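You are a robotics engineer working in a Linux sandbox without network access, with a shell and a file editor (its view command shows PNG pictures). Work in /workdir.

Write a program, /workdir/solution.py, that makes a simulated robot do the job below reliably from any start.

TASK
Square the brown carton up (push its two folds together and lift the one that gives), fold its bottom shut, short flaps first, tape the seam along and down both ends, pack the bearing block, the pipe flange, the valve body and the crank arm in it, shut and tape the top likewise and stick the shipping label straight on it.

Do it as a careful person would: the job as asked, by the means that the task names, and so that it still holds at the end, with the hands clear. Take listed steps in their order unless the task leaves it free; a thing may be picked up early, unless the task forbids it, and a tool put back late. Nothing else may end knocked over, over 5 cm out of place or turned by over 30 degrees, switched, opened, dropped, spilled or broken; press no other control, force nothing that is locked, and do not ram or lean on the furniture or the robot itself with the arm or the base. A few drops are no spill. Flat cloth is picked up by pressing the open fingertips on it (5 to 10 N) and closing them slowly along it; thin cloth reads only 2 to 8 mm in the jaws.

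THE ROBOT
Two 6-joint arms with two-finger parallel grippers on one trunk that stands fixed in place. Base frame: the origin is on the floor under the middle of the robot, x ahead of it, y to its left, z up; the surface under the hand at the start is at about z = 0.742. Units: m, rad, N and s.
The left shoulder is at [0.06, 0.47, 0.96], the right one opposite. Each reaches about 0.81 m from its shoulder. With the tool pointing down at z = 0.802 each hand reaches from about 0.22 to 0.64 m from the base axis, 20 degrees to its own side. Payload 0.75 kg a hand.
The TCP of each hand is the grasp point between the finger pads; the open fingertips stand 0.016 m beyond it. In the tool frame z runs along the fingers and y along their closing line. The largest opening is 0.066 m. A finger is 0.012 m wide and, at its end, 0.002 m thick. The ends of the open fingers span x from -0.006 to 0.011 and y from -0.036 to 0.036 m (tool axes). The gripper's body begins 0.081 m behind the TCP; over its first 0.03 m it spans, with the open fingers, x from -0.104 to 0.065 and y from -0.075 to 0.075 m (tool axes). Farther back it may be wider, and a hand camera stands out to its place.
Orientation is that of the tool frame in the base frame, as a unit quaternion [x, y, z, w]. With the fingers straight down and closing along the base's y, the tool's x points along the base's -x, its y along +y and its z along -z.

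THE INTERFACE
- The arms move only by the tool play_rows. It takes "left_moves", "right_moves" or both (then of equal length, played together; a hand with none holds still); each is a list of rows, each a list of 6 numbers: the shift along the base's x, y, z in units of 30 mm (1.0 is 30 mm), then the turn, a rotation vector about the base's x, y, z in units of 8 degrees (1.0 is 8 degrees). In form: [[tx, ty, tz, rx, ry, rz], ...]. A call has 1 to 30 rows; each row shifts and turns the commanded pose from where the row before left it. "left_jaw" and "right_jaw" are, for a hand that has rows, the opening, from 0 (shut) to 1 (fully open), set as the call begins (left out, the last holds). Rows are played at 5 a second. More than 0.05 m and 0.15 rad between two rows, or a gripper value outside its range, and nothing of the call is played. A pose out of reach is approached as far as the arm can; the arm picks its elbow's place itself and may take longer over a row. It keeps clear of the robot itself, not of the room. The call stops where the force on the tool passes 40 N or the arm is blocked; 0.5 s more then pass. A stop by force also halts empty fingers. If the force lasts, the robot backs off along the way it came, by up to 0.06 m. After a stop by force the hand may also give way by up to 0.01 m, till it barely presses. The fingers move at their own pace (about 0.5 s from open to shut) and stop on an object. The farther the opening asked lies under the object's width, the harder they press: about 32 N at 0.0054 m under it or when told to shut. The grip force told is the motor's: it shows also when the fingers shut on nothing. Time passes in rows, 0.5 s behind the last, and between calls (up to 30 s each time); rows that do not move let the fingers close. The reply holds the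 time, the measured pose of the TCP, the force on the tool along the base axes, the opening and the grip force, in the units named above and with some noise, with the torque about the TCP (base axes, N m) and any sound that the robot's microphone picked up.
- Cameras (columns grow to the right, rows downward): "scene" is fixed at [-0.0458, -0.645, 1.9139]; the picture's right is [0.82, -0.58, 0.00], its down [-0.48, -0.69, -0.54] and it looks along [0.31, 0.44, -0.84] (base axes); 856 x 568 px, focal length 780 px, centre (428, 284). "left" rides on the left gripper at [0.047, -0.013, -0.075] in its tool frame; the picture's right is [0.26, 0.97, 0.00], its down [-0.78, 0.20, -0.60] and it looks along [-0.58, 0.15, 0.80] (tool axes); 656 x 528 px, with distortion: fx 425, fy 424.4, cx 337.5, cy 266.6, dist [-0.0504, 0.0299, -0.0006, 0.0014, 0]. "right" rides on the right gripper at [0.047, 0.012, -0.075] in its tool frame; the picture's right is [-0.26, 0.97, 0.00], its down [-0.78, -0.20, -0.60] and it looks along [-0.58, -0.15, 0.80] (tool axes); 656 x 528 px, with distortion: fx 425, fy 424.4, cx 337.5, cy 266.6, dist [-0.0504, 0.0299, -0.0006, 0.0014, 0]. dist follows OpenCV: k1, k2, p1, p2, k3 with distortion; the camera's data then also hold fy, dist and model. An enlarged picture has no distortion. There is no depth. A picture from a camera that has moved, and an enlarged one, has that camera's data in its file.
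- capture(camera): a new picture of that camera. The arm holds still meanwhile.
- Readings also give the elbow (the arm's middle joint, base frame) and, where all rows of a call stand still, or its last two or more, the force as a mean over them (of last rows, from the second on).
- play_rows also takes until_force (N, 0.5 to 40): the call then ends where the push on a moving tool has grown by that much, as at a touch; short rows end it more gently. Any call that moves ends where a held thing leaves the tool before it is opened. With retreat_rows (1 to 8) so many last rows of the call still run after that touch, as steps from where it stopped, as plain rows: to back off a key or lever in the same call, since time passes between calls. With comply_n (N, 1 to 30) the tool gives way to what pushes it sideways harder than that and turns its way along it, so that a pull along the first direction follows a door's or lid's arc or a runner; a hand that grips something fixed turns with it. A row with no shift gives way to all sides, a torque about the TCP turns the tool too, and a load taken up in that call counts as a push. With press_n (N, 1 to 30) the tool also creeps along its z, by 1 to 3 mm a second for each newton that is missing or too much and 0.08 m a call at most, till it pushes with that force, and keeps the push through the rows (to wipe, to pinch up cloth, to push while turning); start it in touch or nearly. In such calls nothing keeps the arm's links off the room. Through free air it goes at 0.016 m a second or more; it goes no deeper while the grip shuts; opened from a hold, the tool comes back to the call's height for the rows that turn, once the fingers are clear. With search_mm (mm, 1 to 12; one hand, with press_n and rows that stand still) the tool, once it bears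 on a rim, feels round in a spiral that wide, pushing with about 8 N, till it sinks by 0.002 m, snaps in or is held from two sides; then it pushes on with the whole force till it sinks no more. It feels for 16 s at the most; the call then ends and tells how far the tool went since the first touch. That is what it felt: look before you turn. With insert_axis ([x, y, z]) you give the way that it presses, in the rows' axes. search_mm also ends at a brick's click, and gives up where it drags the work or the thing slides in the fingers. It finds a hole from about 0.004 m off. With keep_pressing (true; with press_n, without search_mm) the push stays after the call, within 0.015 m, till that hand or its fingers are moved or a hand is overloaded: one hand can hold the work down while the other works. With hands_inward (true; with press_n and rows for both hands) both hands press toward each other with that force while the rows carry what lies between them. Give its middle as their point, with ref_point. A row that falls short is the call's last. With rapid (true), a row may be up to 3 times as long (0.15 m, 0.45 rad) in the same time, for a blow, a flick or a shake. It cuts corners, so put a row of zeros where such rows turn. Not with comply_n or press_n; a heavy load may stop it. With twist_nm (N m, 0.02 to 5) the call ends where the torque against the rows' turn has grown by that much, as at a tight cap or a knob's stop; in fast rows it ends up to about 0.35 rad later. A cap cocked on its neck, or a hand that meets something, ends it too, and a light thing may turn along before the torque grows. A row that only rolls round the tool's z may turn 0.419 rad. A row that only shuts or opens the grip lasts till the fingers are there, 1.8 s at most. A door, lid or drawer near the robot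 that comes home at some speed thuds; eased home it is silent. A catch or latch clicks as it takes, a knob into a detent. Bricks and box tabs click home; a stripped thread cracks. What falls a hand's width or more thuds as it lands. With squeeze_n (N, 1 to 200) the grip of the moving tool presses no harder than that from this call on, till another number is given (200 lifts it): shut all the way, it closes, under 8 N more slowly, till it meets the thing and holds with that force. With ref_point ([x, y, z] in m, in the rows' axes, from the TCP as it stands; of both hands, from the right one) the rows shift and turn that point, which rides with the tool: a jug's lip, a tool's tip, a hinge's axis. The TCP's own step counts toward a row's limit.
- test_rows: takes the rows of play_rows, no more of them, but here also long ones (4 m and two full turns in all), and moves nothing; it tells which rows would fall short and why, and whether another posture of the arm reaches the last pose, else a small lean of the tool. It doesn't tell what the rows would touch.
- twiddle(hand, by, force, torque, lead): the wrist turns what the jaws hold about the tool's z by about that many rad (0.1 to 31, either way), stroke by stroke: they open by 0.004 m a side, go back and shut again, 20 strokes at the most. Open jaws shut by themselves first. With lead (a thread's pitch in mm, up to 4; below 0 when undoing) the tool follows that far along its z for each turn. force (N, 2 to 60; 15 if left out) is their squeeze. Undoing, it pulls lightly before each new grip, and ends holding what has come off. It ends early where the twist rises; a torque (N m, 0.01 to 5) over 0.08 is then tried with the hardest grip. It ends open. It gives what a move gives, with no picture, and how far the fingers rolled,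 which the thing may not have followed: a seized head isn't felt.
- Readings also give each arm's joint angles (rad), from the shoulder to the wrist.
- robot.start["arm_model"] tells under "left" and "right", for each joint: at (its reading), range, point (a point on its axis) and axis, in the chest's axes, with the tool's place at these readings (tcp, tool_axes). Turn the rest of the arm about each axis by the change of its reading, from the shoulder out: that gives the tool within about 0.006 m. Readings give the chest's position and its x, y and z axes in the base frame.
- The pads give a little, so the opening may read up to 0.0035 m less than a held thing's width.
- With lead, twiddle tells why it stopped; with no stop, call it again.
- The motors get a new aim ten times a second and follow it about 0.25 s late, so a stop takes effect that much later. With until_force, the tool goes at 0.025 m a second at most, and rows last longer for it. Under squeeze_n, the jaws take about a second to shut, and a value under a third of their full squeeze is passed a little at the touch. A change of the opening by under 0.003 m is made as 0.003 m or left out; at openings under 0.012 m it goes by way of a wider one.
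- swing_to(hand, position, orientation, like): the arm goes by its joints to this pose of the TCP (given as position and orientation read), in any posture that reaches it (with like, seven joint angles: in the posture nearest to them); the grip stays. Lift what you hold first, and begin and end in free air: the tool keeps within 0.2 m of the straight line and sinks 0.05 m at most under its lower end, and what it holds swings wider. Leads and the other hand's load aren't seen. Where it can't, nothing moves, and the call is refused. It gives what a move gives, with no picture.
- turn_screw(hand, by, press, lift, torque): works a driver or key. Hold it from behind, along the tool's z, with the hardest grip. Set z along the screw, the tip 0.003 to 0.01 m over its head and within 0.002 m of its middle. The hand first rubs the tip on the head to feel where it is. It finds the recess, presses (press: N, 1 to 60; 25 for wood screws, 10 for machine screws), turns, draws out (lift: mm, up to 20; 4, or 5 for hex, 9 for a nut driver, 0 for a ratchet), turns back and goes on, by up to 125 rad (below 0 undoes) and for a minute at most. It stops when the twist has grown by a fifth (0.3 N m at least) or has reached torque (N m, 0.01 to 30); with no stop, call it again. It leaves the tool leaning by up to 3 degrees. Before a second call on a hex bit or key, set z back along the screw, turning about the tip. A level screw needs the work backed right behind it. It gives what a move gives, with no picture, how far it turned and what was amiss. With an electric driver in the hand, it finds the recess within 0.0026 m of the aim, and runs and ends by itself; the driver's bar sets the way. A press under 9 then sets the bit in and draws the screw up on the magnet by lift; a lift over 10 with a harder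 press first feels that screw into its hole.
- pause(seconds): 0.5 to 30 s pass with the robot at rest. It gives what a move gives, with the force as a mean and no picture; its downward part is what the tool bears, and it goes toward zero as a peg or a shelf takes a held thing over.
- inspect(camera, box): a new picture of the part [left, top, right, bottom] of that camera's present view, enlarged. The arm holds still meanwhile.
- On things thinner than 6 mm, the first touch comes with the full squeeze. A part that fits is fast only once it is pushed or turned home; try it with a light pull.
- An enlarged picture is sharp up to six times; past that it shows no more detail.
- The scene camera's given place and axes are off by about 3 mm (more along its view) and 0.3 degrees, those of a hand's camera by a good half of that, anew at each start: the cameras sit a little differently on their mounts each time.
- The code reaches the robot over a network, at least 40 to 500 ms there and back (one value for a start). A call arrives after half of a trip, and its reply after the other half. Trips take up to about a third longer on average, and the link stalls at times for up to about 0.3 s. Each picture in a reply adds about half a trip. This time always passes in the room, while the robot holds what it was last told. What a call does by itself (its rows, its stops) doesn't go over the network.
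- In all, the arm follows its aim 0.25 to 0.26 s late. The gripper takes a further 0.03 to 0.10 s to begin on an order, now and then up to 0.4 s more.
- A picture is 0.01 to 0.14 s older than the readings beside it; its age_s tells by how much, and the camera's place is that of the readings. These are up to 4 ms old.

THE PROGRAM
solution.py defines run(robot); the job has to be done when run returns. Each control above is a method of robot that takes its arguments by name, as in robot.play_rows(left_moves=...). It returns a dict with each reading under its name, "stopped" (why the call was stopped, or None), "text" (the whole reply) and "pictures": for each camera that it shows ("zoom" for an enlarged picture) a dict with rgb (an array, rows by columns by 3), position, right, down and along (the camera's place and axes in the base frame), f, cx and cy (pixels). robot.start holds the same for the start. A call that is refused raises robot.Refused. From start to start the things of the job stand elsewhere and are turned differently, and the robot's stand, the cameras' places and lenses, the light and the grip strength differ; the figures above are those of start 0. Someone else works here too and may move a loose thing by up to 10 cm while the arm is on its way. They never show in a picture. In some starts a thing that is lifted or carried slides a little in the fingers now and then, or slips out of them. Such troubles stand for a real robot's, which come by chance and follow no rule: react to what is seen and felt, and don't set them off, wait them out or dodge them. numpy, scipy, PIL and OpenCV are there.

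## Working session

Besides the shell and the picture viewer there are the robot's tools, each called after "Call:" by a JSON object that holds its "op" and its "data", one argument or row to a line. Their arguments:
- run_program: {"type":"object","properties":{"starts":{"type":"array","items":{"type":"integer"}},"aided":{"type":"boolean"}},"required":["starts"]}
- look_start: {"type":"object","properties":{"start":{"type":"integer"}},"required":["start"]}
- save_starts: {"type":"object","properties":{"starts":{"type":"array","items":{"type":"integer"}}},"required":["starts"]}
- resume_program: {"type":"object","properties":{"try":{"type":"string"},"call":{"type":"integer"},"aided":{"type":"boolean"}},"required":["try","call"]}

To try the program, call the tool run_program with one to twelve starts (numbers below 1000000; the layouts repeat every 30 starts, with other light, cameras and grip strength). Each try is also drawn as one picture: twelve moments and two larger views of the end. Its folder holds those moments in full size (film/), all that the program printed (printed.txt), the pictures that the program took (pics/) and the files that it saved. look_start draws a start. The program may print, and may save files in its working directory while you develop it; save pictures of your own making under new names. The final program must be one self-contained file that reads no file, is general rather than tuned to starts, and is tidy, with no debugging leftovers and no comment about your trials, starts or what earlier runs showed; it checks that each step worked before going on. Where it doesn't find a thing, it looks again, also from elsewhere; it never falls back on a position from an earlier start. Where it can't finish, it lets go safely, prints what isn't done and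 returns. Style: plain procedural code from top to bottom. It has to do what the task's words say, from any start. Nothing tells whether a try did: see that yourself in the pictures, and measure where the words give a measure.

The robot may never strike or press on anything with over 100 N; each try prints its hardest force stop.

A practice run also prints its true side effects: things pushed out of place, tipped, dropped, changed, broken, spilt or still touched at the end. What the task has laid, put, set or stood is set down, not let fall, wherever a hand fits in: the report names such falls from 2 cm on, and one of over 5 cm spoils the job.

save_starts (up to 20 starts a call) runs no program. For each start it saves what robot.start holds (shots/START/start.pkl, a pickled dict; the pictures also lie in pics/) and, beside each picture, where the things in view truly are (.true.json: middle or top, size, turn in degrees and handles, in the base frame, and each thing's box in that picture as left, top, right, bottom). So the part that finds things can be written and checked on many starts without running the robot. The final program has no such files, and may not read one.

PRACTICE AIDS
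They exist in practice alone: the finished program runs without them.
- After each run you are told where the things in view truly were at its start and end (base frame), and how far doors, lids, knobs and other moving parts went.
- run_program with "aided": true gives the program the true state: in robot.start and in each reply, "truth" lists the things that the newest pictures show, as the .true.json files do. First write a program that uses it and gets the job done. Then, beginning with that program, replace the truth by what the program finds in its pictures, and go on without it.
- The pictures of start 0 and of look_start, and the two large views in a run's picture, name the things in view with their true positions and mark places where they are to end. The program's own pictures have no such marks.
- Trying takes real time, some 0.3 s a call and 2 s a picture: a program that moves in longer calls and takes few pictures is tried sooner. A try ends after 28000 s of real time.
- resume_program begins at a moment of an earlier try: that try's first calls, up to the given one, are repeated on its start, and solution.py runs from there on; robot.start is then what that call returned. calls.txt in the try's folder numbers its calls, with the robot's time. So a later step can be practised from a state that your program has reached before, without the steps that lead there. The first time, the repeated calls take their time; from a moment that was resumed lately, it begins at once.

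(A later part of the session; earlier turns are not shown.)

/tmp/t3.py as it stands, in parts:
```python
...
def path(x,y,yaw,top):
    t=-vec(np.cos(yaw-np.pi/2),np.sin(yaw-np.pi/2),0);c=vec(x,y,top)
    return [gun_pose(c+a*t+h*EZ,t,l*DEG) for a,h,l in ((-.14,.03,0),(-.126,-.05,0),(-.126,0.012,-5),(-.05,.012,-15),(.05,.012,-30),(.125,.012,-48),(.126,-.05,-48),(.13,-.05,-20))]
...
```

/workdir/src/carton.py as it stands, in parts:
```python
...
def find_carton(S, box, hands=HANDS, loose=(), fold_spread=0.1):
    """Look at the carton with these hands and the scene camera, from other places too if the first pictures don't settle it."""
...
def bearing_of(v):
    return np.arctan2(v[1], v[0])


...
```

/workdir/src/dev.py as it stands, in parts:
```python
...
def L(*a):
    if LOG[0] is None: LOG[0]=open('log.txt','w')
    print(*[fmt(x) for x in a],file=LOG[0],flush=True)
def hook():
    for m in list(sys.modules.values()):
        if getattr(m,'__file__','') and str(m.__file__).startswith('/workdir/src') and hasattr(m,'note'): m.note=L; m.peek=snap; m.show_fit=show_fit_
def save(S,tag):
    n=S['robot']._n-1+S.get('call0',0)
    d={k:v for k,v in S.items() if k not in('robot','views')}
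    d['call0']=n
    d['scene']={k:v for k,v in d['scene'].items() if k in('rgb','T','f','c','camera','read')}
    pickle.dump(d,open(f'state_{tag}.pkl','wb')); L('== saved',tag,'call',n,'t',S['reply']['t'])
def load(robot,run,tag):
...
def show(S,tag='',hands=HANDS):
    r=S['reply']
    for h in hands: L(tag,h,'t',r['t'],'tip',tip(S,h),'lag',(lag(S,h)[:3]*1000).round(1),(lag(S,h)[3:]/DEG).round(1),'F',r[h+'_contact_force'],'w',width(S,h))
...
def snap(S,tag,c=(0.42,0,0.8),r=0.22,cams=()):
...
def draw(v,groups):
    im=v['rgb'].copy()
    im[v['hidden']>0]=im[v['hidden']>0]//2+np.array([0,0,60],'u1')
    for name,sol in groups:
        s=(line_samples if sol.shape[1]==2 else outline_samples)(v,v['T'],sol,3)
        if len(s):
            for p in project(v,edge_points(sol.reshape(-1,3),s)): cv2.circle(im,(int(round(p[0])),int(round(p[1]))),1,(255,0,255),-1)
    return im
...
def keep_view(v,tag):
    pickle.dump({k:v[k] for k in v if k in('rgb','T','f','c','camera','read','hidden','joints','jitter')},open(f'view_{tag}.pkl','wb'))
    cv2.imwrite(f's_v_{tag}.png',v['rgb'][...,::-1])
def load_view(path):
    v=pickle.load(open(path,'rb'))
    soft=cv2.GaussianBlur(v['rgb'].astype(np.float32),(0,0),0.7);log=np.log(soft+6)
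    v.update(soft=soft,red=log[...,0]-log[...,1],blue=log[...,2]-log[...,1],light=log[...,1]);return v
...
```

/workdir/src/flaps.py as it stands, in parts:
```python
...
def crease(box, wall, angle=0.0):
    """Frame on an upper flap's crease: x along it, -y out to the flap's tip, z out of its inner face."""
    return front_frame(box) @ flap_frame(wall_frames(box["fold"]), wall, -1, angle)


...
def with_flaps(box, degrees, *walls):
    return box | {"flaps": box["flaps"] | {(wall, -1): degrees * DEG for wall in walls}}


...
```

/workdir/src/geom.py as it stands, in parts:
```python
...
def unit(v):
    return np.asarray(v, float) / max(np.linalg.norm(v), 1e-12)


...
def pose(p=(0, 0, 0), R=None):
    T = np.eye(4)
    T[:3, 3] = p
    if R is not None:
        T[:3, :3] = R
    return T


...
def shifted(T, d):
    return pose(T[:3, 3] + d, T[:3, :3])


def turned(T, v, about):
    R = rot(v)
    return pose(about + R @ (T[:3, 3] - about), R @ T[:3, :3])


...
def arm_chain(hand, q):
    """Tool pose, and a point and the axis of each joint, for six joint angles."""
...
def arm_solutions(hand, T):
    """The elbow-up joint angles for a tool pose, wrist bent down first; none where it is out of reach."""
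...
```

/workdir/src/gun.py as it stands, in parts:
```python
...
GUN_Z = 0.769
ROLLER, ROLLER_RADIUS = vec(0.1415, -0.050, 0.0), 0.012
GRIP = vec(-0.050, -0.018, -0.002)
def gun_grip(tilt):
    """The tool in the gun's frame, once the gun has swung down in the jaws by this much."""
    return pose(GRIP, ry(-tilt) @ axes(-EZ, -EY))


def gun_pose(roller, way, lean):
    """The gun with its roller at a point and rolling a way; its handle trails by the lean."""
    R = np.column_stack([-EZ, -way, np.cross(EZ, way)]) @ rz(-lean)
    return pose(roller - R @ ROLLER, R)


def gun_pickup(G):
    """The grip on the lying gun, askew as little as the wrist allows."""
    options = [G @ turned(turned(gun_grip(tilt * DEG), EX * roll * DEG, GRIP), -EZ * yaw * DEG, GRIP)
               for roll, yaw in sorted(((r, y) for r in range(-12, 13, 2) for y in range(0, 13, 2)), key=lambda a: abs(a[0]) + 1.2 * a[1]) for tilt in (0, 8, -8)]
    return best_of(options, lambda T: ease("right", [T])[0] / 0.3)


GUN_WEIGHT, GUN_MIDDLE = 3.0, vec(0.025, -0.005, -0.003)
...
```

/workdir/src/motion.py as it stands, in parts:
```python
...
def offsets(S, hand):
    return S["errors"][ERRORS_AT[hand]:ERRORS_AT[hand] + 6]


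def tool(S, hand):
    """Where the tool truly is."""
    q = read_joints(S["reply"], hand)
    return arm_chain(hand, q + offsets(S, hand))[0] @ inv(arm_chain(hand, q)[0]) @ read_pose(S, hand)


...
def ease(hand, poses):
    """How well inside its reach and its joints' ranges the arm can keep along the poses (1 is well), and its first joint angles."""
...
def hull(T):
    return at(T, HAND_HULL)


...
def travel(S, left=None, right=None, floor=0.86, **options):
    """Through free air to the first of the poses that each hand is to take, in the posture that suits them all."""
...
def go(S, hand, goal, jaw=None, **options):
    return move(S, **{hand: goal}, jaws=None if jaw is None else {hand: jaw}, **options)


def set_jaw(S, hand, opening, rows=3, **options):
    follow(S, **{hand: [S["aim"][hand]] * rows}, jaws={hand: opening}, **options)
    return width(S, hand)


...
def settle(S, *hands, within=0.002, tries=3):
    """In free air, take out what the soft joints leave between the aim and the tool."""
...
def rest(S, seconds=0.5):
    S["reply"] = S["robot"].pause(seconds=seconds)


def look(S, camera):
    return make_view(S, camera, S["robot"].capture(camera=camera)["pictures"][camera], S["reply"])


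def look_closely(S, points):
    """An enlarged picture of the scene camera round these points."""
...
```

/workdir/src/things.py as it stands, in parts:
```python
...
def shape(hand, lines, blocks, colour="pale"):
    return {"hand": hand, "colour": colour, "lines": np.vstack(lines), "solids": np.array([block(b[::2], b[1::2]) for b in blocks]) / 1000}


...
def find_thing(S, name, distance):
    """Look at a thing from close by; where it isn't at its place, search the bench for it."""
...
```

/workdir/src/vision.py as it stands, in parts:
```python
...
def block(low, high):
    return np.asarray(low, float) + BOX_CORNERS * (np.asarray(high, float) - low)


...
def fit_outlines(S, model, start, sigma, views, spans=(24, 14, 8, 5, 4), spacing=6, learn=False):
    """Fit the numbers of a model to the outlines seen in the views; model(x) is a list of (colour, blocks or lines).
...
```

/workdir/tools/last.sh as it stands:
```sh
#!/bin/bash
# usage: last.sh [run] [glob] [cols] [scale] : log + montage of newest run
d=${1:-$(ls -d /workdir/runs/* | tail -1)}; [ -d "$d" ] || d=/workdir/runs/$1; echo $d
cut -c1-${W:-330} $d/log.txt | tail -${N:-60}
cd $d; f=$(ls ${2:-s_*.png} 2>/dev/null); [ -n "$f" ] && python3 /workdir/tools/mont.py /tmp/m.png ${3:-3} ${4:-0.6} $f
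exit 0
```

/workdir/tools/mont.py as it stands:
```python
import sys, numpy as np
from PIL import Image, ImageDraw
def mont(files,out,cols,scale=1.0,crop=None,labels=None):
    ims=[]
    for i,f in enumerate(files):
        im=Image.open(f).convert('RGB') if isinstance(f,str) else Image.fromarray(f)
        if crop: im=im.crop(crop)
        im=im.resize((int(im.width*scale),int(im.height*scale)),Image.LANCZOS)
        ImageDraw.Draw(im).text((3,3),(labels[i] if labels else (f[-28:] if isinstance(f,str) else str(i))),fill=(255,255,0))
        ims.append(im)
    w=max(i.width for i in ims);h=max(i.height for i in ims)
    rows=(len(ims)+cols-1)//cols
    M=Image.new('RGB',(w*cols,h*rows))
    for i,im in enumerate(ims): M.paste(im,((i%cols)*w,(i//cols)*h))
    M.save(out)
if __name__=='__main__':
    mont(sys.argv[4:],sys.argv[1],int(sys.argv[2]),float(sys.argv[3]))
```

```bash
cd /workdir; cat > solution.py <<'EOF'
import sys; sys.path[:0]=['/workdir/src','/workdir/tools']
from gun import *
from dev import *
hook()
def run(robot):
    S=load(robot,'069_start8','long')
    box=S['box'];L(box)
    box=find_carton(S,with_flaps(box,90,*WALLS),hands=['right'])
    F=find_thing(S,'tape gun',0.34)
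    G=shifted(F,(GUN_Z-TABLE_Z)*EZ);L('G',G[:3,3],bearing_of(G[:3,0])/DEG)
    T,sc=gun_pickup(G);L(sc,arm_solutions('right',T)[0]/DEG)
    def gk(tag,c):
        rr=snap(S,tag,c=c,r=0.17);L([t for t in rr['truth'] if 'gun' in t['name']]);show(S,tag,['right']);L(tool(S,'right'),S['reply']['right_joint angles'])
    travel(S,right=[shifted(T,0.08*EZ),T],jaws={'right':0.055},floor=0.9)
    go(S,'right',shifted(T,0.03*EZ));settle(S,'right')
    save(S,'overgun')
    go(S,'right',T,step=0.01);settle(S,'right',tries=2)
    L('w',set_jaw(S,'right',0,5))
    gk('grip',(0.5,-0.38,0.8));keep_view(look(S,'right'),'grip')
    U=pose(T[:3,3]+vec(0,0,0.24),rz(-25*DEG)@G[:3,:3]@gun_grip(0)[:3,:3])
    S['push']['right']=3*EZ
    go(S,'right',U,step=0.012);rest(S);gk('up',(0.5,-0.38,0.92))
    keep_view(look(S,'right'),'up');keep_view(look_closely(S,at(U,block((-.1,-.1,-.05),(.1,.1,.25)))),'upscene')
    pickle.dump(tool(S,'right'),open('tool_up.pkl','wb'))
    save(S,'gun')
    Hd=gun_grip(48*DEG)
    way=-crease(box,'front')[:3,0];c=vec(*box['place'][:2],0.849)
    S['point']['right']=at(inv(Hd),ROLLER);S['load']['right']=(at(inv(Hd),GUN_MIDDLE),GUN_WEIGHT);S['push']['right']=np.zeros(3)
    P=shifted(gun_pose(c-.145*way+0.03*EZ,way,0)@Hd,0.10*np.cross(EZ,way))
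    travel(S,right=P,floor=1.02);settle(S,'right');rest(S)
    gk('over',c-.145*way+0.13*EZ)
    keep_view(look(S,'right'),'over');keep_view(look(S,'left'),'overleft');keep_view(look_closely(S,at(P@inv(Hd),block((-.16,-.07,-.03),(.16,.07,.03)))),'overscene')
    pickle.dump(tool(S,'right'),open('tool_over.pkl','wb'))
    save(S,'over')
EOF
```

```text
(no output)
```

Call:
{"op": "resume_program", "data": {
  "try": "069_start8",
  "call": 594,
  "aided": true
}}

```text
start 8: the program ran to its end; ended at 884 s after 29 calls; force stops 0; side effects: ct box back top is still touched; ct box front top is still touched; ct gun is still touched; picture: runs/070_start8/film.png
truly, at the start (base frame, m): brown carton middle [0.447, 0.015, 0.744], turned -75.0 degrees; bearing block middle [0.4, 0.297, 0.754], turned 110.0 degrees; brown carton inside top [0.404, 0.003, 0.82], turned -75.0 degrees; pipe flange middle [0.323, -0.298, 0.757], turned 79.0 degrees; valve body middle [0.474, 0.313, 0.757], turned -98.0 degrees; crank arm middle [0.445, -0.506, 0.752], turned -4.0 degrees; shipping label middle [0.586, 0.265, 0.815], turned -107.0 degrees; brown carton back bottom flap middle [0.4, -0.153, 0.753], turned to 0.0 degrees (shut 90.0, open 0.0); brown carton front bottom flap middle [0.361, -0.008, 0.744], turned to 0.0 degrees (shut 90.0, open 0.0); brown carton left wall middle [0.438, 0.049, 0.75], turned to 2.0 degrees (shut 90.0, open 0.0); brown carton left bottom flap middle [0.356, 0.027, 0.75], turned to 0.0 degrees (shut 90.0, open 0.0); brown carton back wall middle [0.485, -0.13, 0.753], turned to 178.0 degrees (shut 90.0, open 0.0); brown carton left top flap middle [0.52, 0.07, 0.75], turned to 0.0 degrees (shut 90.0, open 0.0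); label feeder middle [0.611, 0.258, 0.777], turned -107.0 degrees; brown carton front top flap middle [0.533, 0.037, 0.744], turned to 0.0 degrees (shut 90.0, open 0.0); brown carton back top flap middle [0.571, -0.107, 0.753], turned to 0.0 degrees (shut 90.0, open 0.0)
truly, at the end (base frame, m): brown carton middle [0.406, 0.04, 0.794], turned -19.0 degrees; shipping label middle [0.586, 0.265, 0.815], turned -107.0 degrees; brown carton left top flap middle [0.31, -0.009, 0.841], turned to 90.2 degrees (shut 90.0, open 0.0); brown carton left wall middle [0.274, 0.004, 0.794], turned to 91.3 degrees (shut 90.0, open 0.0); brown carton front top flap middle [0.394, 0.004, 0.845], turned to 90.3 degrees (shut 90.0, open 0.0); red tape gun middle [0.533, -0.19, 1.009], turned -118.0 degrees; brown carton back top flap middle [0.366, -0.068, 0.845], turned to 90.3 degrees (shut 90.0, open 0.0); brown carton back wall middle [0.353, -0.104, 0.794], turned to 88.7 degrees (shut 90.0, open 0.0); brown carton back bottom flap middle [0.366, -0.068, 0.744], turned to 90.0 degrees (shut 90.0, open 0.0); brown carton right top flap middle [0.45, -0.055, 0.841], turned to 90.2 degrees (shut 90.0, open 0.0); brown carton right bottom flap middle [0.45, -0.055, 0.747], turned to 89.7 degrees (shut 90.0, open 0.0); label feeder middle [0.611, 0.258, 0.777], turned -107.0 degrees; leaflet middle [0.863, -0.191, 0.873], turned -90.0 degrees
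truly, parts that move: brown carton back bottom flap turns from 90 (shut) to 0 (open) degrees: 0 at the start, 0 to 90 on the way, 90 at the end; brown carton front bottom flap turns from 90 (shut) to 0 (open) degrees: 0 at the start, 0 to 90 on the way, 90 at the end; brown carton left wall turns from 90 (shut) to 0 (open) degrees: 2 at the start, 2 to 92.4 on the way, 91.3 at the end; brown carton left bottom flap turns from 90 (shut) to 0 (open) degrees: 0 at the start, 0 to 89.7 on the way, 89.7 at the end; brown carton back wall turns from 90 (shut) to 0 (open) degrees: 178 at the start, 87.6 to 178 on the way, 88.7 at the end; brown carton left top flap turns from 90 (shut) to 0 (open) degrees: 0 at the start, -0.3 to 145.9 on the way, 90.2 at the end; brown carton front top flap turns from 90 (shut) to 0 (open) degrees: 0 at the start, -41.8 to 90.3 on the way, 90.3 at the end; brown carton back top flap turns from 90 (shut) to 0 (open) degrees: 0 at the start, -45.3 to 90.4 on the way, 90.3 at the end
```

```bash
cd /workdir; W=600 tools/last.sh 070_start8 's_*.png' 4 0.55
```

```text
/workdir/runs/070_start8
{'stance': 'upright', 'place': [0.384, -0.0353, 1.247], 'fold': 1.5402, 'flaps': {('front', 1): 1.5708, ('right', 1): 1.5708, ('back', 1): 1.5708, ('left', 1): 1.5708, ('front', -1): 1.5708, ('back', -1): 1.5708, ('left', -1): 1.5708, ('right', -1): 1.5708}}
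carton fit [0.3839, -0.0352] 71.3875 88.3421 [] 0.9945
spot tape gun [0.5258, -0.3913, -0.1815] 0.7983 1.0
G [0.5247, -0.3913, 0.769] -10.8935
1.0 [9.6987, 32.0946, 103.9004, 0.0, 44.005, -159.4078]
== saved overgun call 605 t 865.4
w 0.0217
grip carton [0.406, 0.04, 0.794] -19.0 90 fbf=90 ftf=90.3 kbf=90 ktf=90.3 kw=88.7 lbf=89.7 ltf=90.2 lw=91.3
[{'name': 'red tape gun', 'centre': [0.522, -0.389, 0.769], 'size': [0.307, 0.125, 0.058], 'yaw': -10.0, 'tilt': 0, 'foot_top_z': [0.74, 0.798], 'handles': [[0.427, -0.389, 0.769]]}]
grip right t 869.2 tip [0.4772, -0.4004, 0.7499] lag [-1.1, 0.1, 1.1] [0.0, -0.1, 0.1] F [-6.2, -1.7, 2.0] w 0.0217
[[0.9815, -0.1914, -0.0017, 0.4733], [-0.1914, -0.9815, -0.0003, -0.3996], [-0.0016, 0.0006, -1.0, 0.7659], [0.0, 0.0, 0.0, 1.0]] [0.155, 0.565, 0.0, 1.81, 0.052, 0.78, -2.789]
up carton [0.406, 0.04, 0.794] -19.0 90 fbf=90 ftf=90.3 kbf=90 ktf=90.3 kw=88.7 lbf=89.7 ltf=90.2 lw=91.3
[{'name': 'red tape gun', 'centre': [0.521, -0.411, 0.965], 'size': [0.307, 0.125, 0.058], 'yaw': -37.0, 'tilt': 36, 'foot_top_z': [0.85, 1.08], 'handles': [[0.45, -0.379, 1.02]]}]
up right t 875.3 tip [0.4794, -0.4026, 0.9851] lag [-4.1, 0.5, 5.9] [0.5, -0.8, 0.0] F [0.6, -1.3, -9.8] w 0.0217
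[[0.8096, -0.5868, -0.014, 0.4763], [-0.5869, -0.8096, -0.0083, -0.4001], [-0.0065, 0.0149, -0.9999, 1.0011], [0.0, 0.0, 0.0, 1.0]] [0.155, 0.236, 0.0, 1.463, 0.044, 1.473, -2.351]
== saved gun call 615 t 875.3
over carton [0.406, 0.04, 0.794] -19.0 90 fbf=90 ftf=90.3 kbf=90 ktf=90.3 kw=88.7 lbf=89.7 ltf=90.2 lw=91.3
[{'name': 'red tape gun', 'centre': [0.533, -0.189, 1.009], 'size': [0.307, 0.125, 0.058], 'yaw': -118.0, 'tilt': 87, 'foot_top_z': [0.854, 1.164], 'handles': [[0.518, -0.18, 1.102]]}]
over right t 883.0 tip [0.5236, -0.1767, 1.0558] lag [-0.8, -0.5, 0.2] [-0.1, -0.1, 0.1] F [15.7, 6.4, -0.2] w 0.0217
[[-0.24, -0.9472, 0.2129, 0.5212], [-0.703, 0.3208, 0.6348, -0.184], [-0.6695, 0.0027, -0.7428, 1.0703], [0.0, 0.0, 0.0, 1.0]] [0.349, 0.311, 0.0, 1.292, 0.667, 1.122, -1.045]
== saved over call 623 t 883.0
```

View /tmp/m.png

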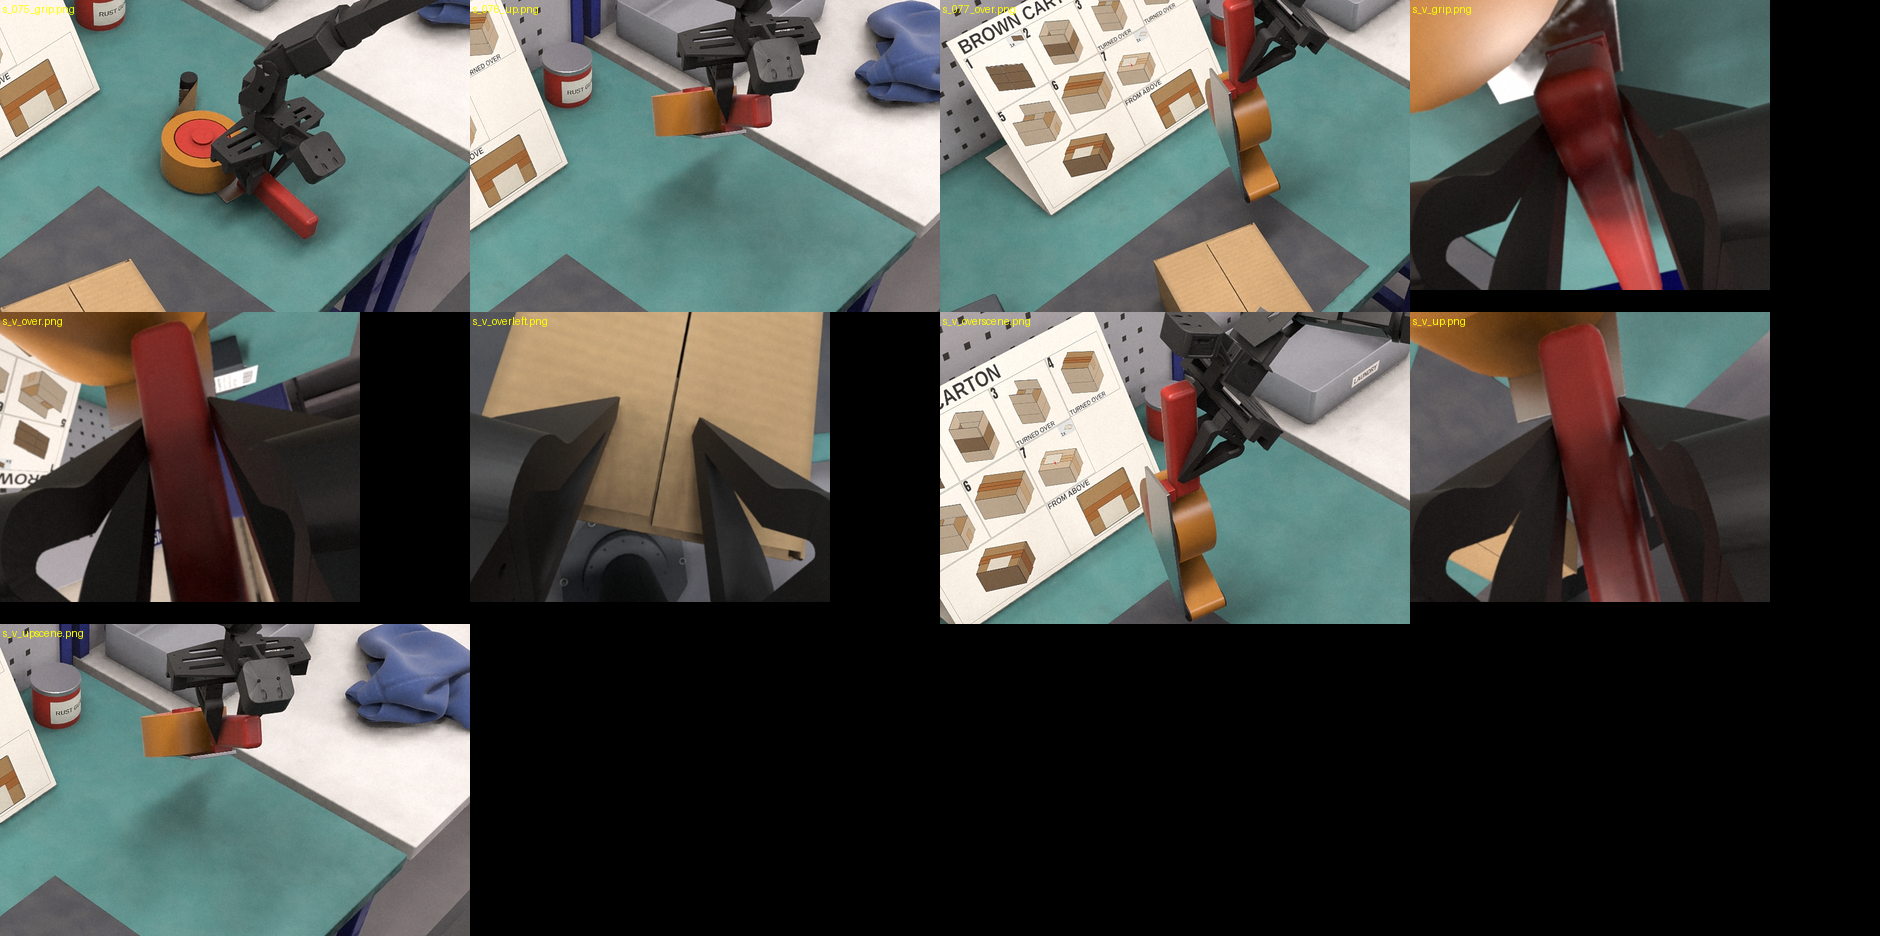

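```bash
cd /workdir; cat > /tmp/t.py <<'EOF'
import sys; sys.path[:0]=['/workdir/src','/workdir/tools']
from gun import *
from dev import *
import glob
P=[]
for s in range(30):
    d=pickle.load(open(f'/workdir/shots/{s}/start.pkl','rb'));p=d['pictures']['scene'];P.append([*p['position'],*p['along'],p['f']])
print(np.min(P,0).round(2),np.max(P,0).round(2))
R='/workdir/runs/070_start8/'
S=pickle.load(open(R+'state_over.pkl','rb'))
def drum(x,y,r,lo,hi,n):
    return [at(pose((x,y,0),rz(np.pi*k/n)),block((-r,-r*np.tan(np.pi/2/n),lo),(r,r*np.tan(np.pi/2/n),hi))) for k in range(n)]
GUN=np.array([block((-.1535,-.029,-.012),(-.024,-.007,.012)),block((-.1535,-.025,-.016),(-.024,-.011,.016))]+drum(.0355,.0092,.054,-.024,.024,8)+drum(.1415,-.05,.012,-.024,.024,3))
def grip_of(x): return pose(GRIP+x[:3],rot(vec(x[4],0,x[5]))@gun_grip(x[3])[:3,:3])
for tag,tr,hd in(('over',(0.533,-0.189,1.009),(0.518,-0.18,1.102)),('up',(0.521,-0.411,0.965),(0.45,-0.379,1.02))):
  T=pickle.load(open(R+f'tool_{tag}.pkl','rb'))
  vs=[load_view(R+f'view_{tag}scene.pkl'),load_view(R+f'view_{tag}.pkl')]
  for views in (vs[:1],vs[1:],vs):
    model=lambda x:[('red',at(T@inv(grip_of(x)),GUN))]
    x,sd,c=fit_outlines(S,model,vec(-.004,0,0,44*DEG,0,0),vec(.01,.002,.006,.15,.03,.02),views,(40,28,18,12,8,5),6)
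    G=T@inv(grip_of(x))
    print(tag,(x[:3]*1000).round(1),(x[3:]/DEG).round(1),(sd*1000).round(1),c.tolist(),((G[:3,3]-tr)*1000).round(1),((at(G,(-.0936,-.0157,0))-hd)*1000).round(1))
  cv2.imwrite(f'/tmp/f_{tag}.png',np.hstack([cv2.resize(draw(v,model(x)),(int(v['rgb'].shape[1]*528/v['rgb'].shape[0]),528)) for v in vs])[...,::-1])
EOF
python3 /tmp/t.py; python3 tools/mont.py /tmp/m.png 1 1 /tmp/f_over.png /tmp/f_up.png
```

```text
[-5.200e-01 -1.050e+00  1.060e+00  7.000e-02 -7.900e-01 -9.800e-01
  4.677e+02] [ 3.600e-01  1.340e+00  2.330e+00  5.700e-01  9.100e-01 -2.400e-01
  7.803e+02]
over [-10.2   0.2   1.5] [44.8  0.5  0.3] [ 2.7  1.9  1.4  6.5 12.2 10. ] [[164, 75]] [ 3.5 -4.1  1.1] [ 5.9 -3.5  1.7]
over [-9.1  0.5  2.1] [38.4 -0.5 -0.3] [ 2.7  1.   2.5 59.8 14.8 15.3] [[123, 38]] [  1.7 -10.    3.1] [6.7 1.  2.3]
over [-12.6   0.5   1.7] [44.2 -0.4 -0.4] [ 1.1  0.8  0.9  5.  13.   5.6] [[158, 73], [146, 33]] [ 3.5 -5.  -1.1] [ 5.3 -3.  -0.7]
up [-3.4 -0.1  0.6] [39.4 -2.8 -0.1] [ 8.1  1.6  1.5  8.6  8.8 17.6] [[156, 125]] [0.  0.2 3.5] [ 3.6 -1.3  8. ]
up [-12.2   0.    6.7] [35.3 -0.2  0.1] [ 1.3  1.   1.7 15.9 16.7  8. ] [[119, 50]] [ 4.2 -3.1 -4.3] [ 5.  -2.4 -4.4]
up [-11.5   0.2   6.5] [33.9 -1.3  0.6] [ 1.1  0.8  1.   8.6 11.9  5.8] [[76, 72], [121, 46]] [ 4.5 -4.1 -2.3] [ 4.4 -1.8 -4.6]
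```

View /tmp/m.png

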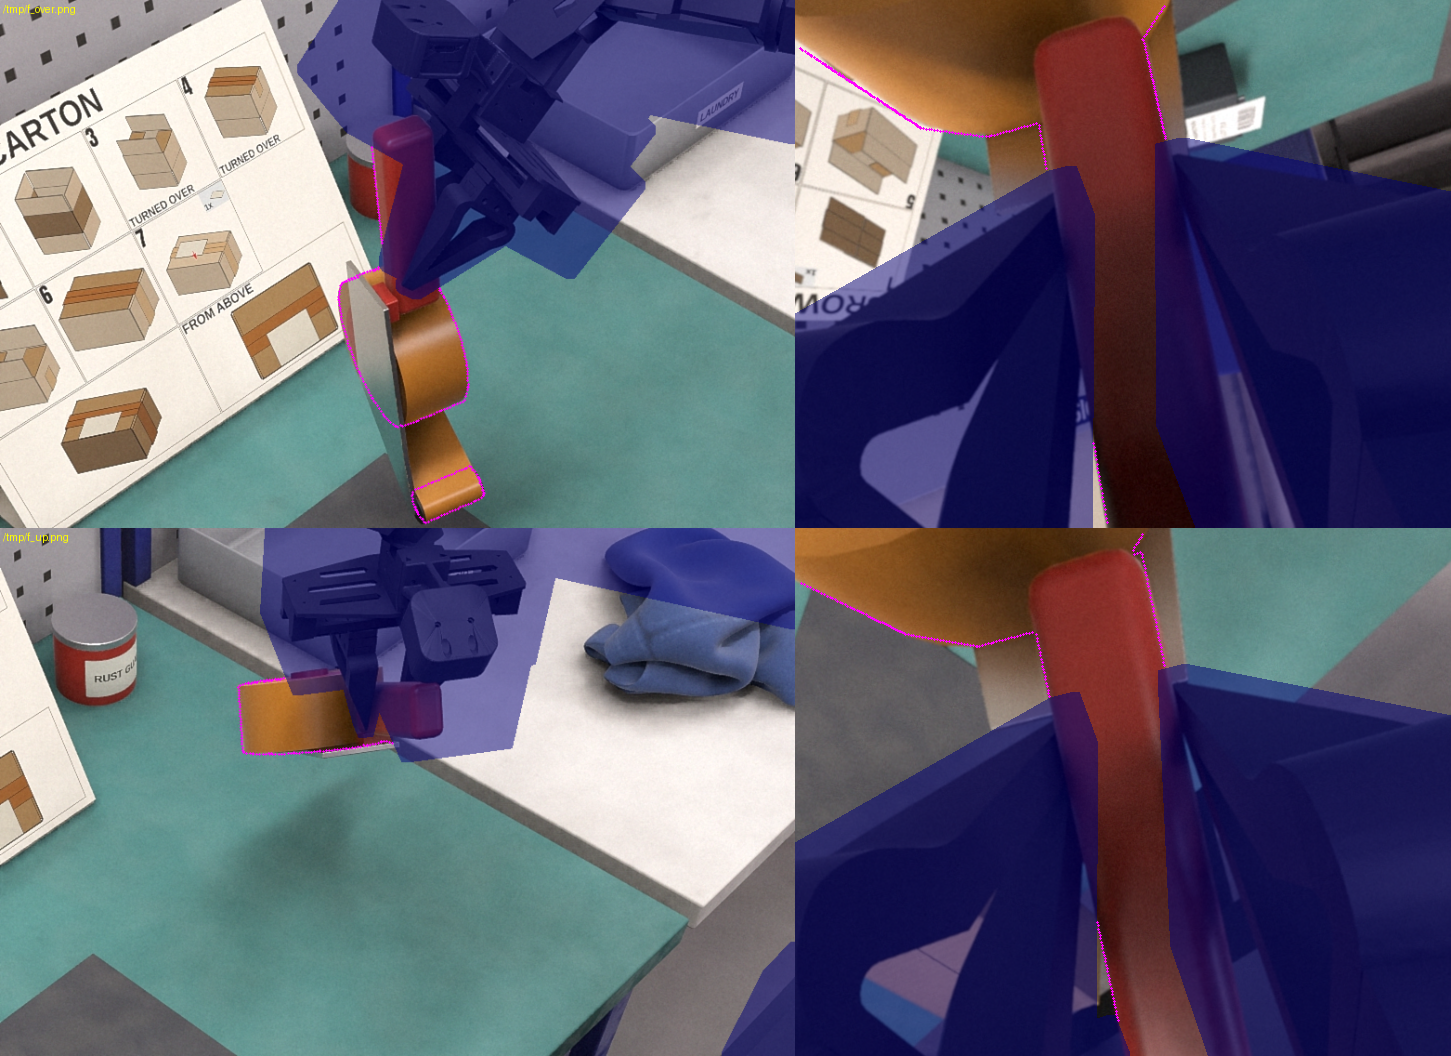

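```bash
cd /workdir; cat > /tmp/t.py <<'EOF'
import sys; sys.path[:0]=['/workdir/src','/workdir/tools']
from gun import *
from dev import *
R='/workdir/runs/070_start8/'
S=pickle.load(open(R+'state_over.pkl','rb'))
def drum(x,y,r,lo,hi,n):
    return [at(pose((x,y,0),rz(np.pi*k/n)),block((-r,-r*np.tan(np.pi/2/n),lo),(r,r*np.tan(np.pi/2/n),hi))) for k in range(n)]
def handle(front,top,r):
    out=[]
    for a in (0,30,60,90):
        c,s=np.cos(a*DEG),np.sin(a*DEG)
        out.append(block((-.11,-.029+r*(1-c),-top+r*(1-s)),(front-r*(1-max(c,s))*0-r*(1-s)*0,-.007-r*(1-c),top-r*(1-s))))
    return np.array(out)
ROLL=np.array(drum(.0355,.0092,.054,-.024,.024,12))
def grip_of(x): return pose(GRIP+x[:3],rot(vec(x[4],0,x[5]))@gun_grip(x[3])[:3,:3])
ims=[]
for tag,x0 in(('grip',(0,0,0,0)),('up',(-.008,0,.004,36*DEG)),('over',(-.011,0,.002,44*DEG))):
  v=load_view(R+f'view_{tag}.pkl');v['hidden'][:]=0
  T=arm_chain('right',v['joints']+offsets(S,'right'))[0]
  G=T@inv(grip_of(vec(*x0,0,0)))
  im=draw(v,[('red',at(G,handle(-.032,.016,.006))),('red',at(G,ROLL))])
  ims.append(np.vstack([(im/255.)**.6*255,np.repeat(np.clip((v['red']+.3)*150,0,255)[...,None],3,2)]).astype('u1'))
cv2.imwrite('/tmp/m.png',np.hstack(ims)[...,::-1])
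EOF
python3 /tmp/t.py
```

```text
(no output)
```

View /tmp/m.png

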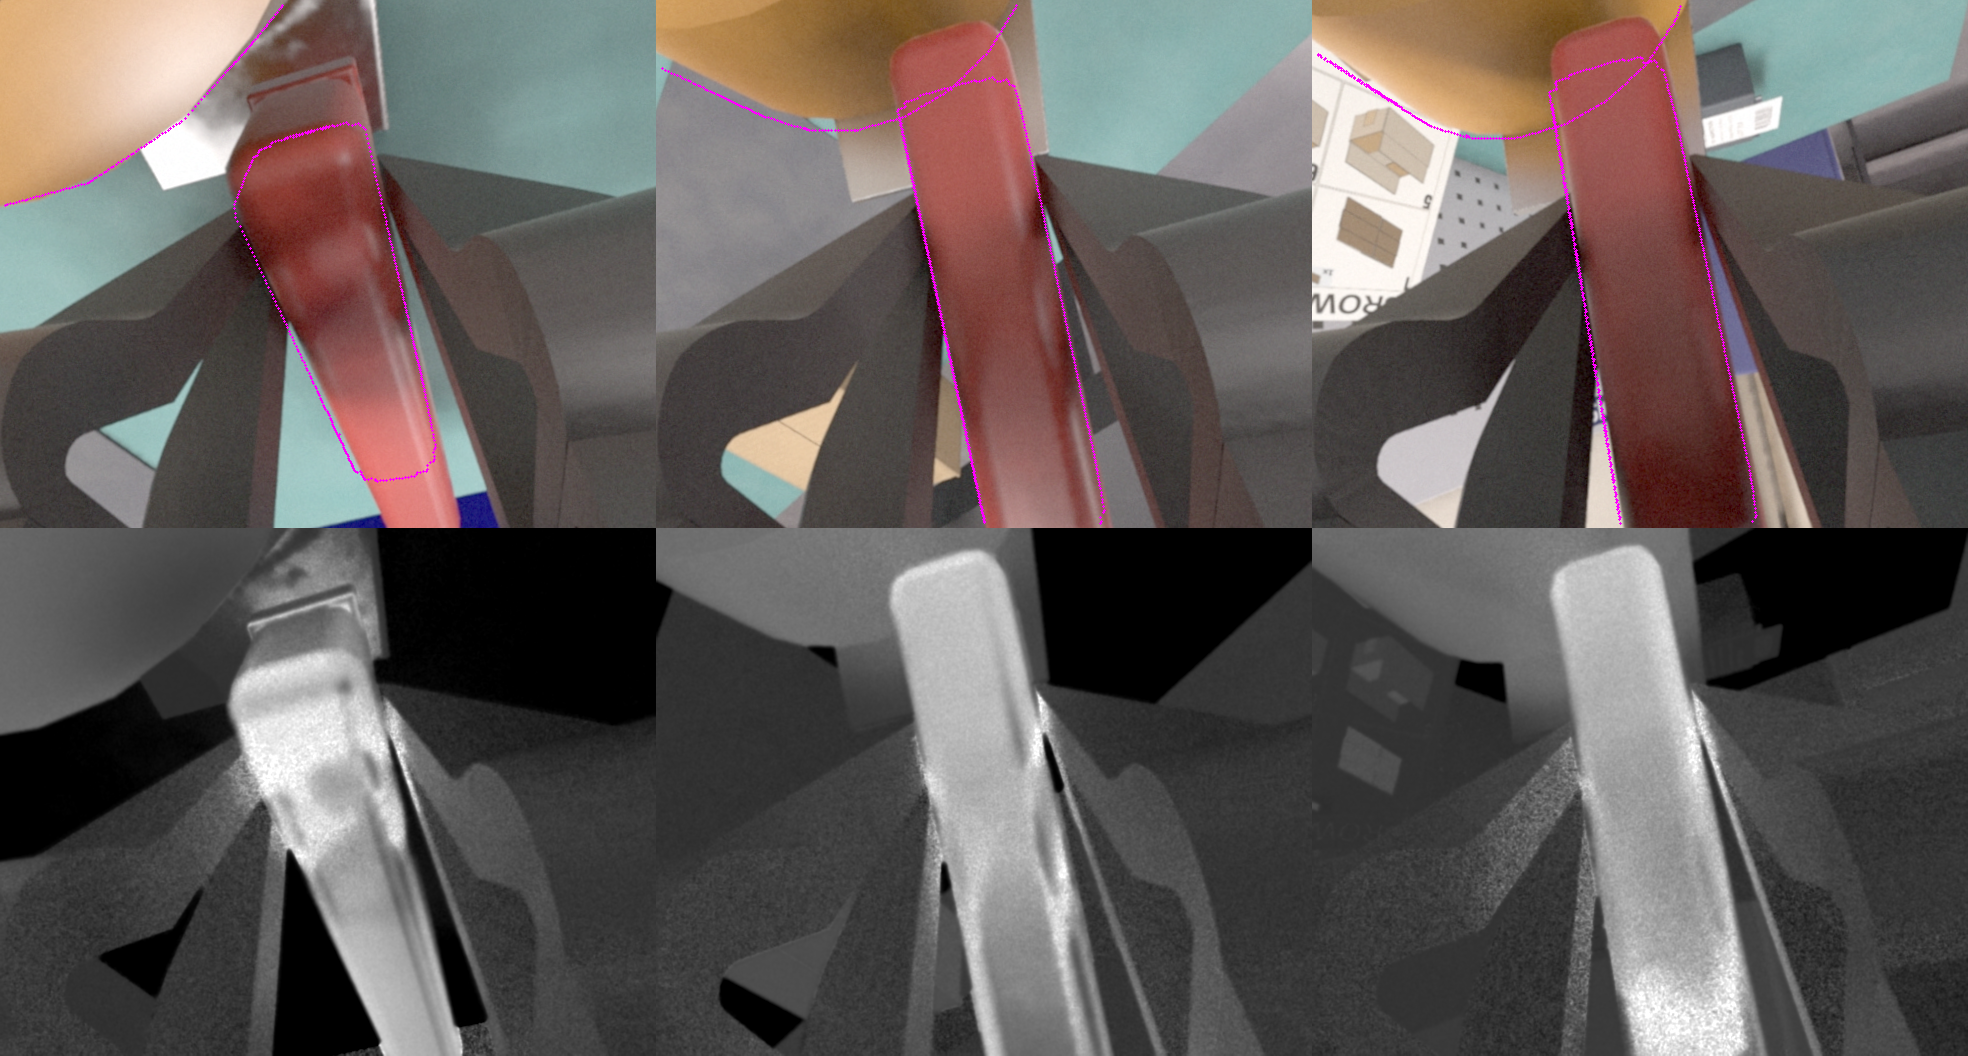

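```bash
cd /workdir; cat > /tmp/t.py <<'EOF'
import sys; sys.path[:0]=['/workdir/src','/workdir/tools']
from gun import *
from dev import *
R='/workdir/runs/070_start8/'
S=pickle.load(open(R+'state_over.pkl','rb'))
def drum(x,y,r,lo,hi,n):
    return [at(pose((x,y,0),rz(np.pi*k/n)),block((-r,-r*np.tan(np.pi/2/n),lo),(r,r*np.tan(np.pi/2/n),hi))) for k in range(n)]
def handle(front,top,r):
    out=[]
    for d in ((1,0,0),(0,1,0),(0,0,1),(1,1,0),(1,0,1),(0,1,1)):
        cut=r*(1-unit(d));out.append(block(vec(-.1535,-.029,-top)+cut,vec(front,-.007,top)-cut))
    return np.array(out)
ROLL=np.array(drum(.0355,.0092,.054,-.024,.024,12))
def grip_of(x): return pose(GRIP+x[:3],rot(vec(x[4],0,x[5]))@gun_grip(x[3])[:3,:3])
TR={'grip':((0.522,-0.389,0.769),(0.427,-0.389,0.769)),'over':((0.533,-0.189,1.009),(0.518,-0.18,1.102)),'up':((0.521,-0.411,0.965),(0.45,-0.379,1.02))}
for shape_ in ((-.024,.016,.004),(-.024,.016,.006),(-.024,.018,.006),(-.022,.016,.006)):
 ims=[];print(shape_)
 for tag,x0 in(('grip',(0,0,0,0)),('up',(-.008,0,.004,40*DEG)),('over',(-.008,0,.002,40*DEG))):
  v=load_view(R+f'view_{tag}.pkl');v['hidden'][:]=0
  T=arm_chain('right',v['joints']+offsets(S,'right'))[0]
  H=handle(*shape_)
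  model=lambda x:[('red',at(T@inv(grip_of(x)),H)),('red',at(T@inv(grip_of(x)),ROLL))]
  x,sd,c=fit_outlines(S,model,vec(*x0,0,0),vec(.01,.001,.006,.15,.015,.015),[v],(40,28,18,12,8,5),6)
  G=T@inv(grip_of(x));tr,hd=TR[tag]
  a,b=(G[:3,3]-tr),(at(G,(-.0936,-.0157,0))-hd)
  print('  ',tag,(x[:3]*1000).round(1),(x[3:]/DEG).round(1),(sd*1000).round(1),c.tolist(),(a*1000).round(1),(b*1000).round(1),'droop err',((a-b)@G[:3,2]/.0936/DEG).round(1))
  ims.append((draw(v,model(x))/255.)**.6*255)
cv2.imwrite('/tmp/m.png',np.hstack(ims).astype('u1')[...,::-1])
EOF
python3 /tmp/t.py
```

```text
(-0.024, 0.016, 0.004)
   grip [-0.2  0.4  0.6] [-0.3 -0.3 -0.4] [ 1.1  0.7  1.2  8.6 11.2  4.7] [[297, 183]] [ 4.1 -2.2 -0.8] [ 4.2 -0.6 -1.4] droop err 0.4
   up [-12.    0.1   4.5] [36.3 -0.1 -0.4] [1.1 0.7 1.1 9.3 7.9 4.3] [[286, 144]] [ 4.7 -3.4 -3.6] [ 6.  -3.9 -2.5] droop err -1.0
   over [-14.9   0.4   3.7] [46.2 -0.  -0.4] [ 1.3  0.7  1.2 11.5  9.1  4.3] [[337, 141]] [ 4.9 -1.4 -3.7] [ 5.7 -2.5 -3.2] droop err -0.5
(-0.024, 0.016, 0.006)
   grip [-0.6  0.4 -1.2] [-0.3 -0.  -0.5] [ 1.1  0.7  1.2  9.2 11.5  4.7] [[295, 177]] [ 4.5 -2.3  0.9] [ 4.6 -0.7  0.4] droop err 0.3
   up [-12.1   0.1   2.8] [36.8 -0.  -0.4] [1.1 0.7 1.1 9.3 9.5 4.3] [[276, 137]] [ 5.3 -3.7 -2.8] [ 6.9 -4.6 -1. ] droop err -1.6
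   over [-14.5   0.4   1.8] [46.7 -0.1 -0.4] [ 1.3  0.7  1.1 13.5 10.   4.4] [[303, 124]] [ 4.5 -2.7 -3.3] [ 5.  -4.5 -2.7] droop err -0.9
(-0.024, 0.018, 0.006)
   grip [-0.3  0.4  0.6] [-0.5 -0.2 -0.4] [ 1.1  0.7  1.2  9.3 10.7  4.7] [[294, 175]] [ 4.2 -2.3 -0.7] [ 4.3 -0.6 -1.5] droop err 0.5
   up [-11.7   0.1   4.5] [36.  -0.  -0.3] [1.1 0.7 1.1 9.1 8.6 4.3] [[276, 123]] [ 4.7 -3.4 -3.2] [ 5.7 -3.7 -2.5] droop err -0.7
   over [-13.9   0.4   3.5] [45.3  0.1 -0.2] [ 1.3  0.7  1.2 12.9  8.7  4.4] [[316, 119]] [ 4.4 -2.5 -2.8] [ 5.8 -2.3 -2.3] droop err 0.4
(-0.022, 0.016, 0.006)
   grip [-1.3  0.5 -1.8] [-1.2 -0.2 -0.2] [ 1.1  0.7  1.1  6.7 11.1  4.5] [[299, 181]] [ 5.2 -2.8  2.4] [ 5.3 -0.7  0.4] droop err 1.2
   up [-11.9   0.1   3.1] [36.6  0.1 -0.4] [ 1.1  0.7  1.1  9.8 10.   4.5] [[278, 136]] [ 5.2 -3.6 -2.7] [ 6.6 -4.3 -1.2] droop err -1.3
   over [-13.    0.4   1.6] [45.3  0.2 -0.2] [ 1.5  0.7  1.2 18.8 11.2  4.8] [[320, 113]] [ 3.8 -4.2 -1.7] [ 5.3 -4.  -1.3] droop err 0.4
```

```bash
cd /workdir
cat > /tmp/t.py <<'EOF'
import sys; sys.path[:0]=['/workdir/src','/workdir/tools']
from gun import *
def grip(d): return turned(gun_grip(0),-EY*d,GRIP+vec(0.004,0,-0.016))
print(grip(45*DEG)[:3,3]-GRIP)
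for top,y in((.921,-.06),(.848,-.02)):
 for x in (.36,.39,.42):
  for yaw in (55,63,72):
    way=-rz((yaw-90)*DEG)@EX;c=vec(x,y,top);out=[]
    for d in (20,30,38,46,54,62):
        P=lambda a,h,l:gun_pose(c+a*way+h*EZ,way,l*DEG)@grip(d*DEG)
        poses=[P(-.145,.03,0),P(-.145,-.06,0),P(-.125,.012,-3),P(0,.012,-3),P(.05,.012,-33),P(.1,.012,-64),P(.125,-.055,-64),P(.125,-.055,-40),P(.16,-.055,-40)]
        low=min(hull(T)[:,2].min() for T in poses)
        out.append('%5.2f/%.3f'%(ease('right',poses)[0],low))
    print(top,x,yaw,*out)
EOF
python3 /tmp/t.py
```

```text
[-0.01014214  0.         -0.00751472]
0.921 0.36 55  0.32/0.910  0.97/0.917  0.99/0.922  0.72/0.928  0.14/0.933 -0.43/0.937
0.921 0.36 63  0.68/0.910  0.99/0.917  0.99/0.922  0.74/0.928  0.21/0.933 -9.32/0.937
0.921 0.36 72  0.48/0.910  0.97/0.917  0.67/0.922  0.18/0.928 -9.31/0.933 -9.81/0.937
0.921 0.39 55  0.43/0.910  0.99/0.917  0.99/0.922  0.81/0.928  0.24/0.933 -9.33/0.937
0.921 0.39 63  0.80/0.910  0.99/0.917  0.83/0.922  0.31/0.928 -9.21/0.933 -9.74/0.937
0.921 0.39 72  0.28/0.910  0.67/0.917  0.22/0.922 -9.25/0.928 -9.74/0.933 -10.23/0.937
0.921 0.42 55  0.54/0.910  0.99/0.917  0.91/0.922  0.37/0.928 -9.18/0.933 -9.73/0.937
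0.921 0.42 63  0.62/0.910  0.86/0.917  0.37/0.922 -9.13/0.928 -9.65/0.933 -10.17/0.937
0.921 0.42 72 -2.12/0.910  0.20/0.917 -9.24/0.922 -9.70/0.928 -10.18/0.933 -10.66/0.937
0.848 0.36 55 -3.75/0.837  0.47/0.844  0.64/0.849  0.07/0.855 -0.50/0.860 -1.07/0.864
0.848 0.36 63 -3.48/0.837  0.61/0.844  0.99/0.849  0.99/0.855  0.58/0.860  0.01/0.864
0.848 0.36 72 -3.17/0.837  0.85/0.844  0.99/0.849  0.59/0.855  0.09/0.860 -9.41/0.864
0.848 0.39 55 -3.72/0.837  0.52/0.844  0.75/0.849  0.17/0.855 -0.40/0.860 -0.97/0.864
0.848 0.39 63 -3.43/0.837  0.73/0.844  0.99/0.849  0.75/0.855  0.22/0.860 -9.32/0.864
0.848 0.39 72 -3.10/0.837  0.68/0.844  0.60/0.849  0.13/0.855 -9.35/0.860 -9.85/0.864
0.848 0.42 55 -3.69/0.837  0.61/0.844  0.82/0.849  0.25/0.855 -0.33/0.860 -9.90/0.864
0.848 0.42 63 -3.38/0.837  0.85/0.844  0.78/0.849  0.28/0.855 -9.23/0.860 -9.76/0.864
0.848 0.42 72 -3.02/0.837  0.53/0.844  0.12/0.849 -9.33/0.855 -9.80/0.860 -10.29/0.864
```

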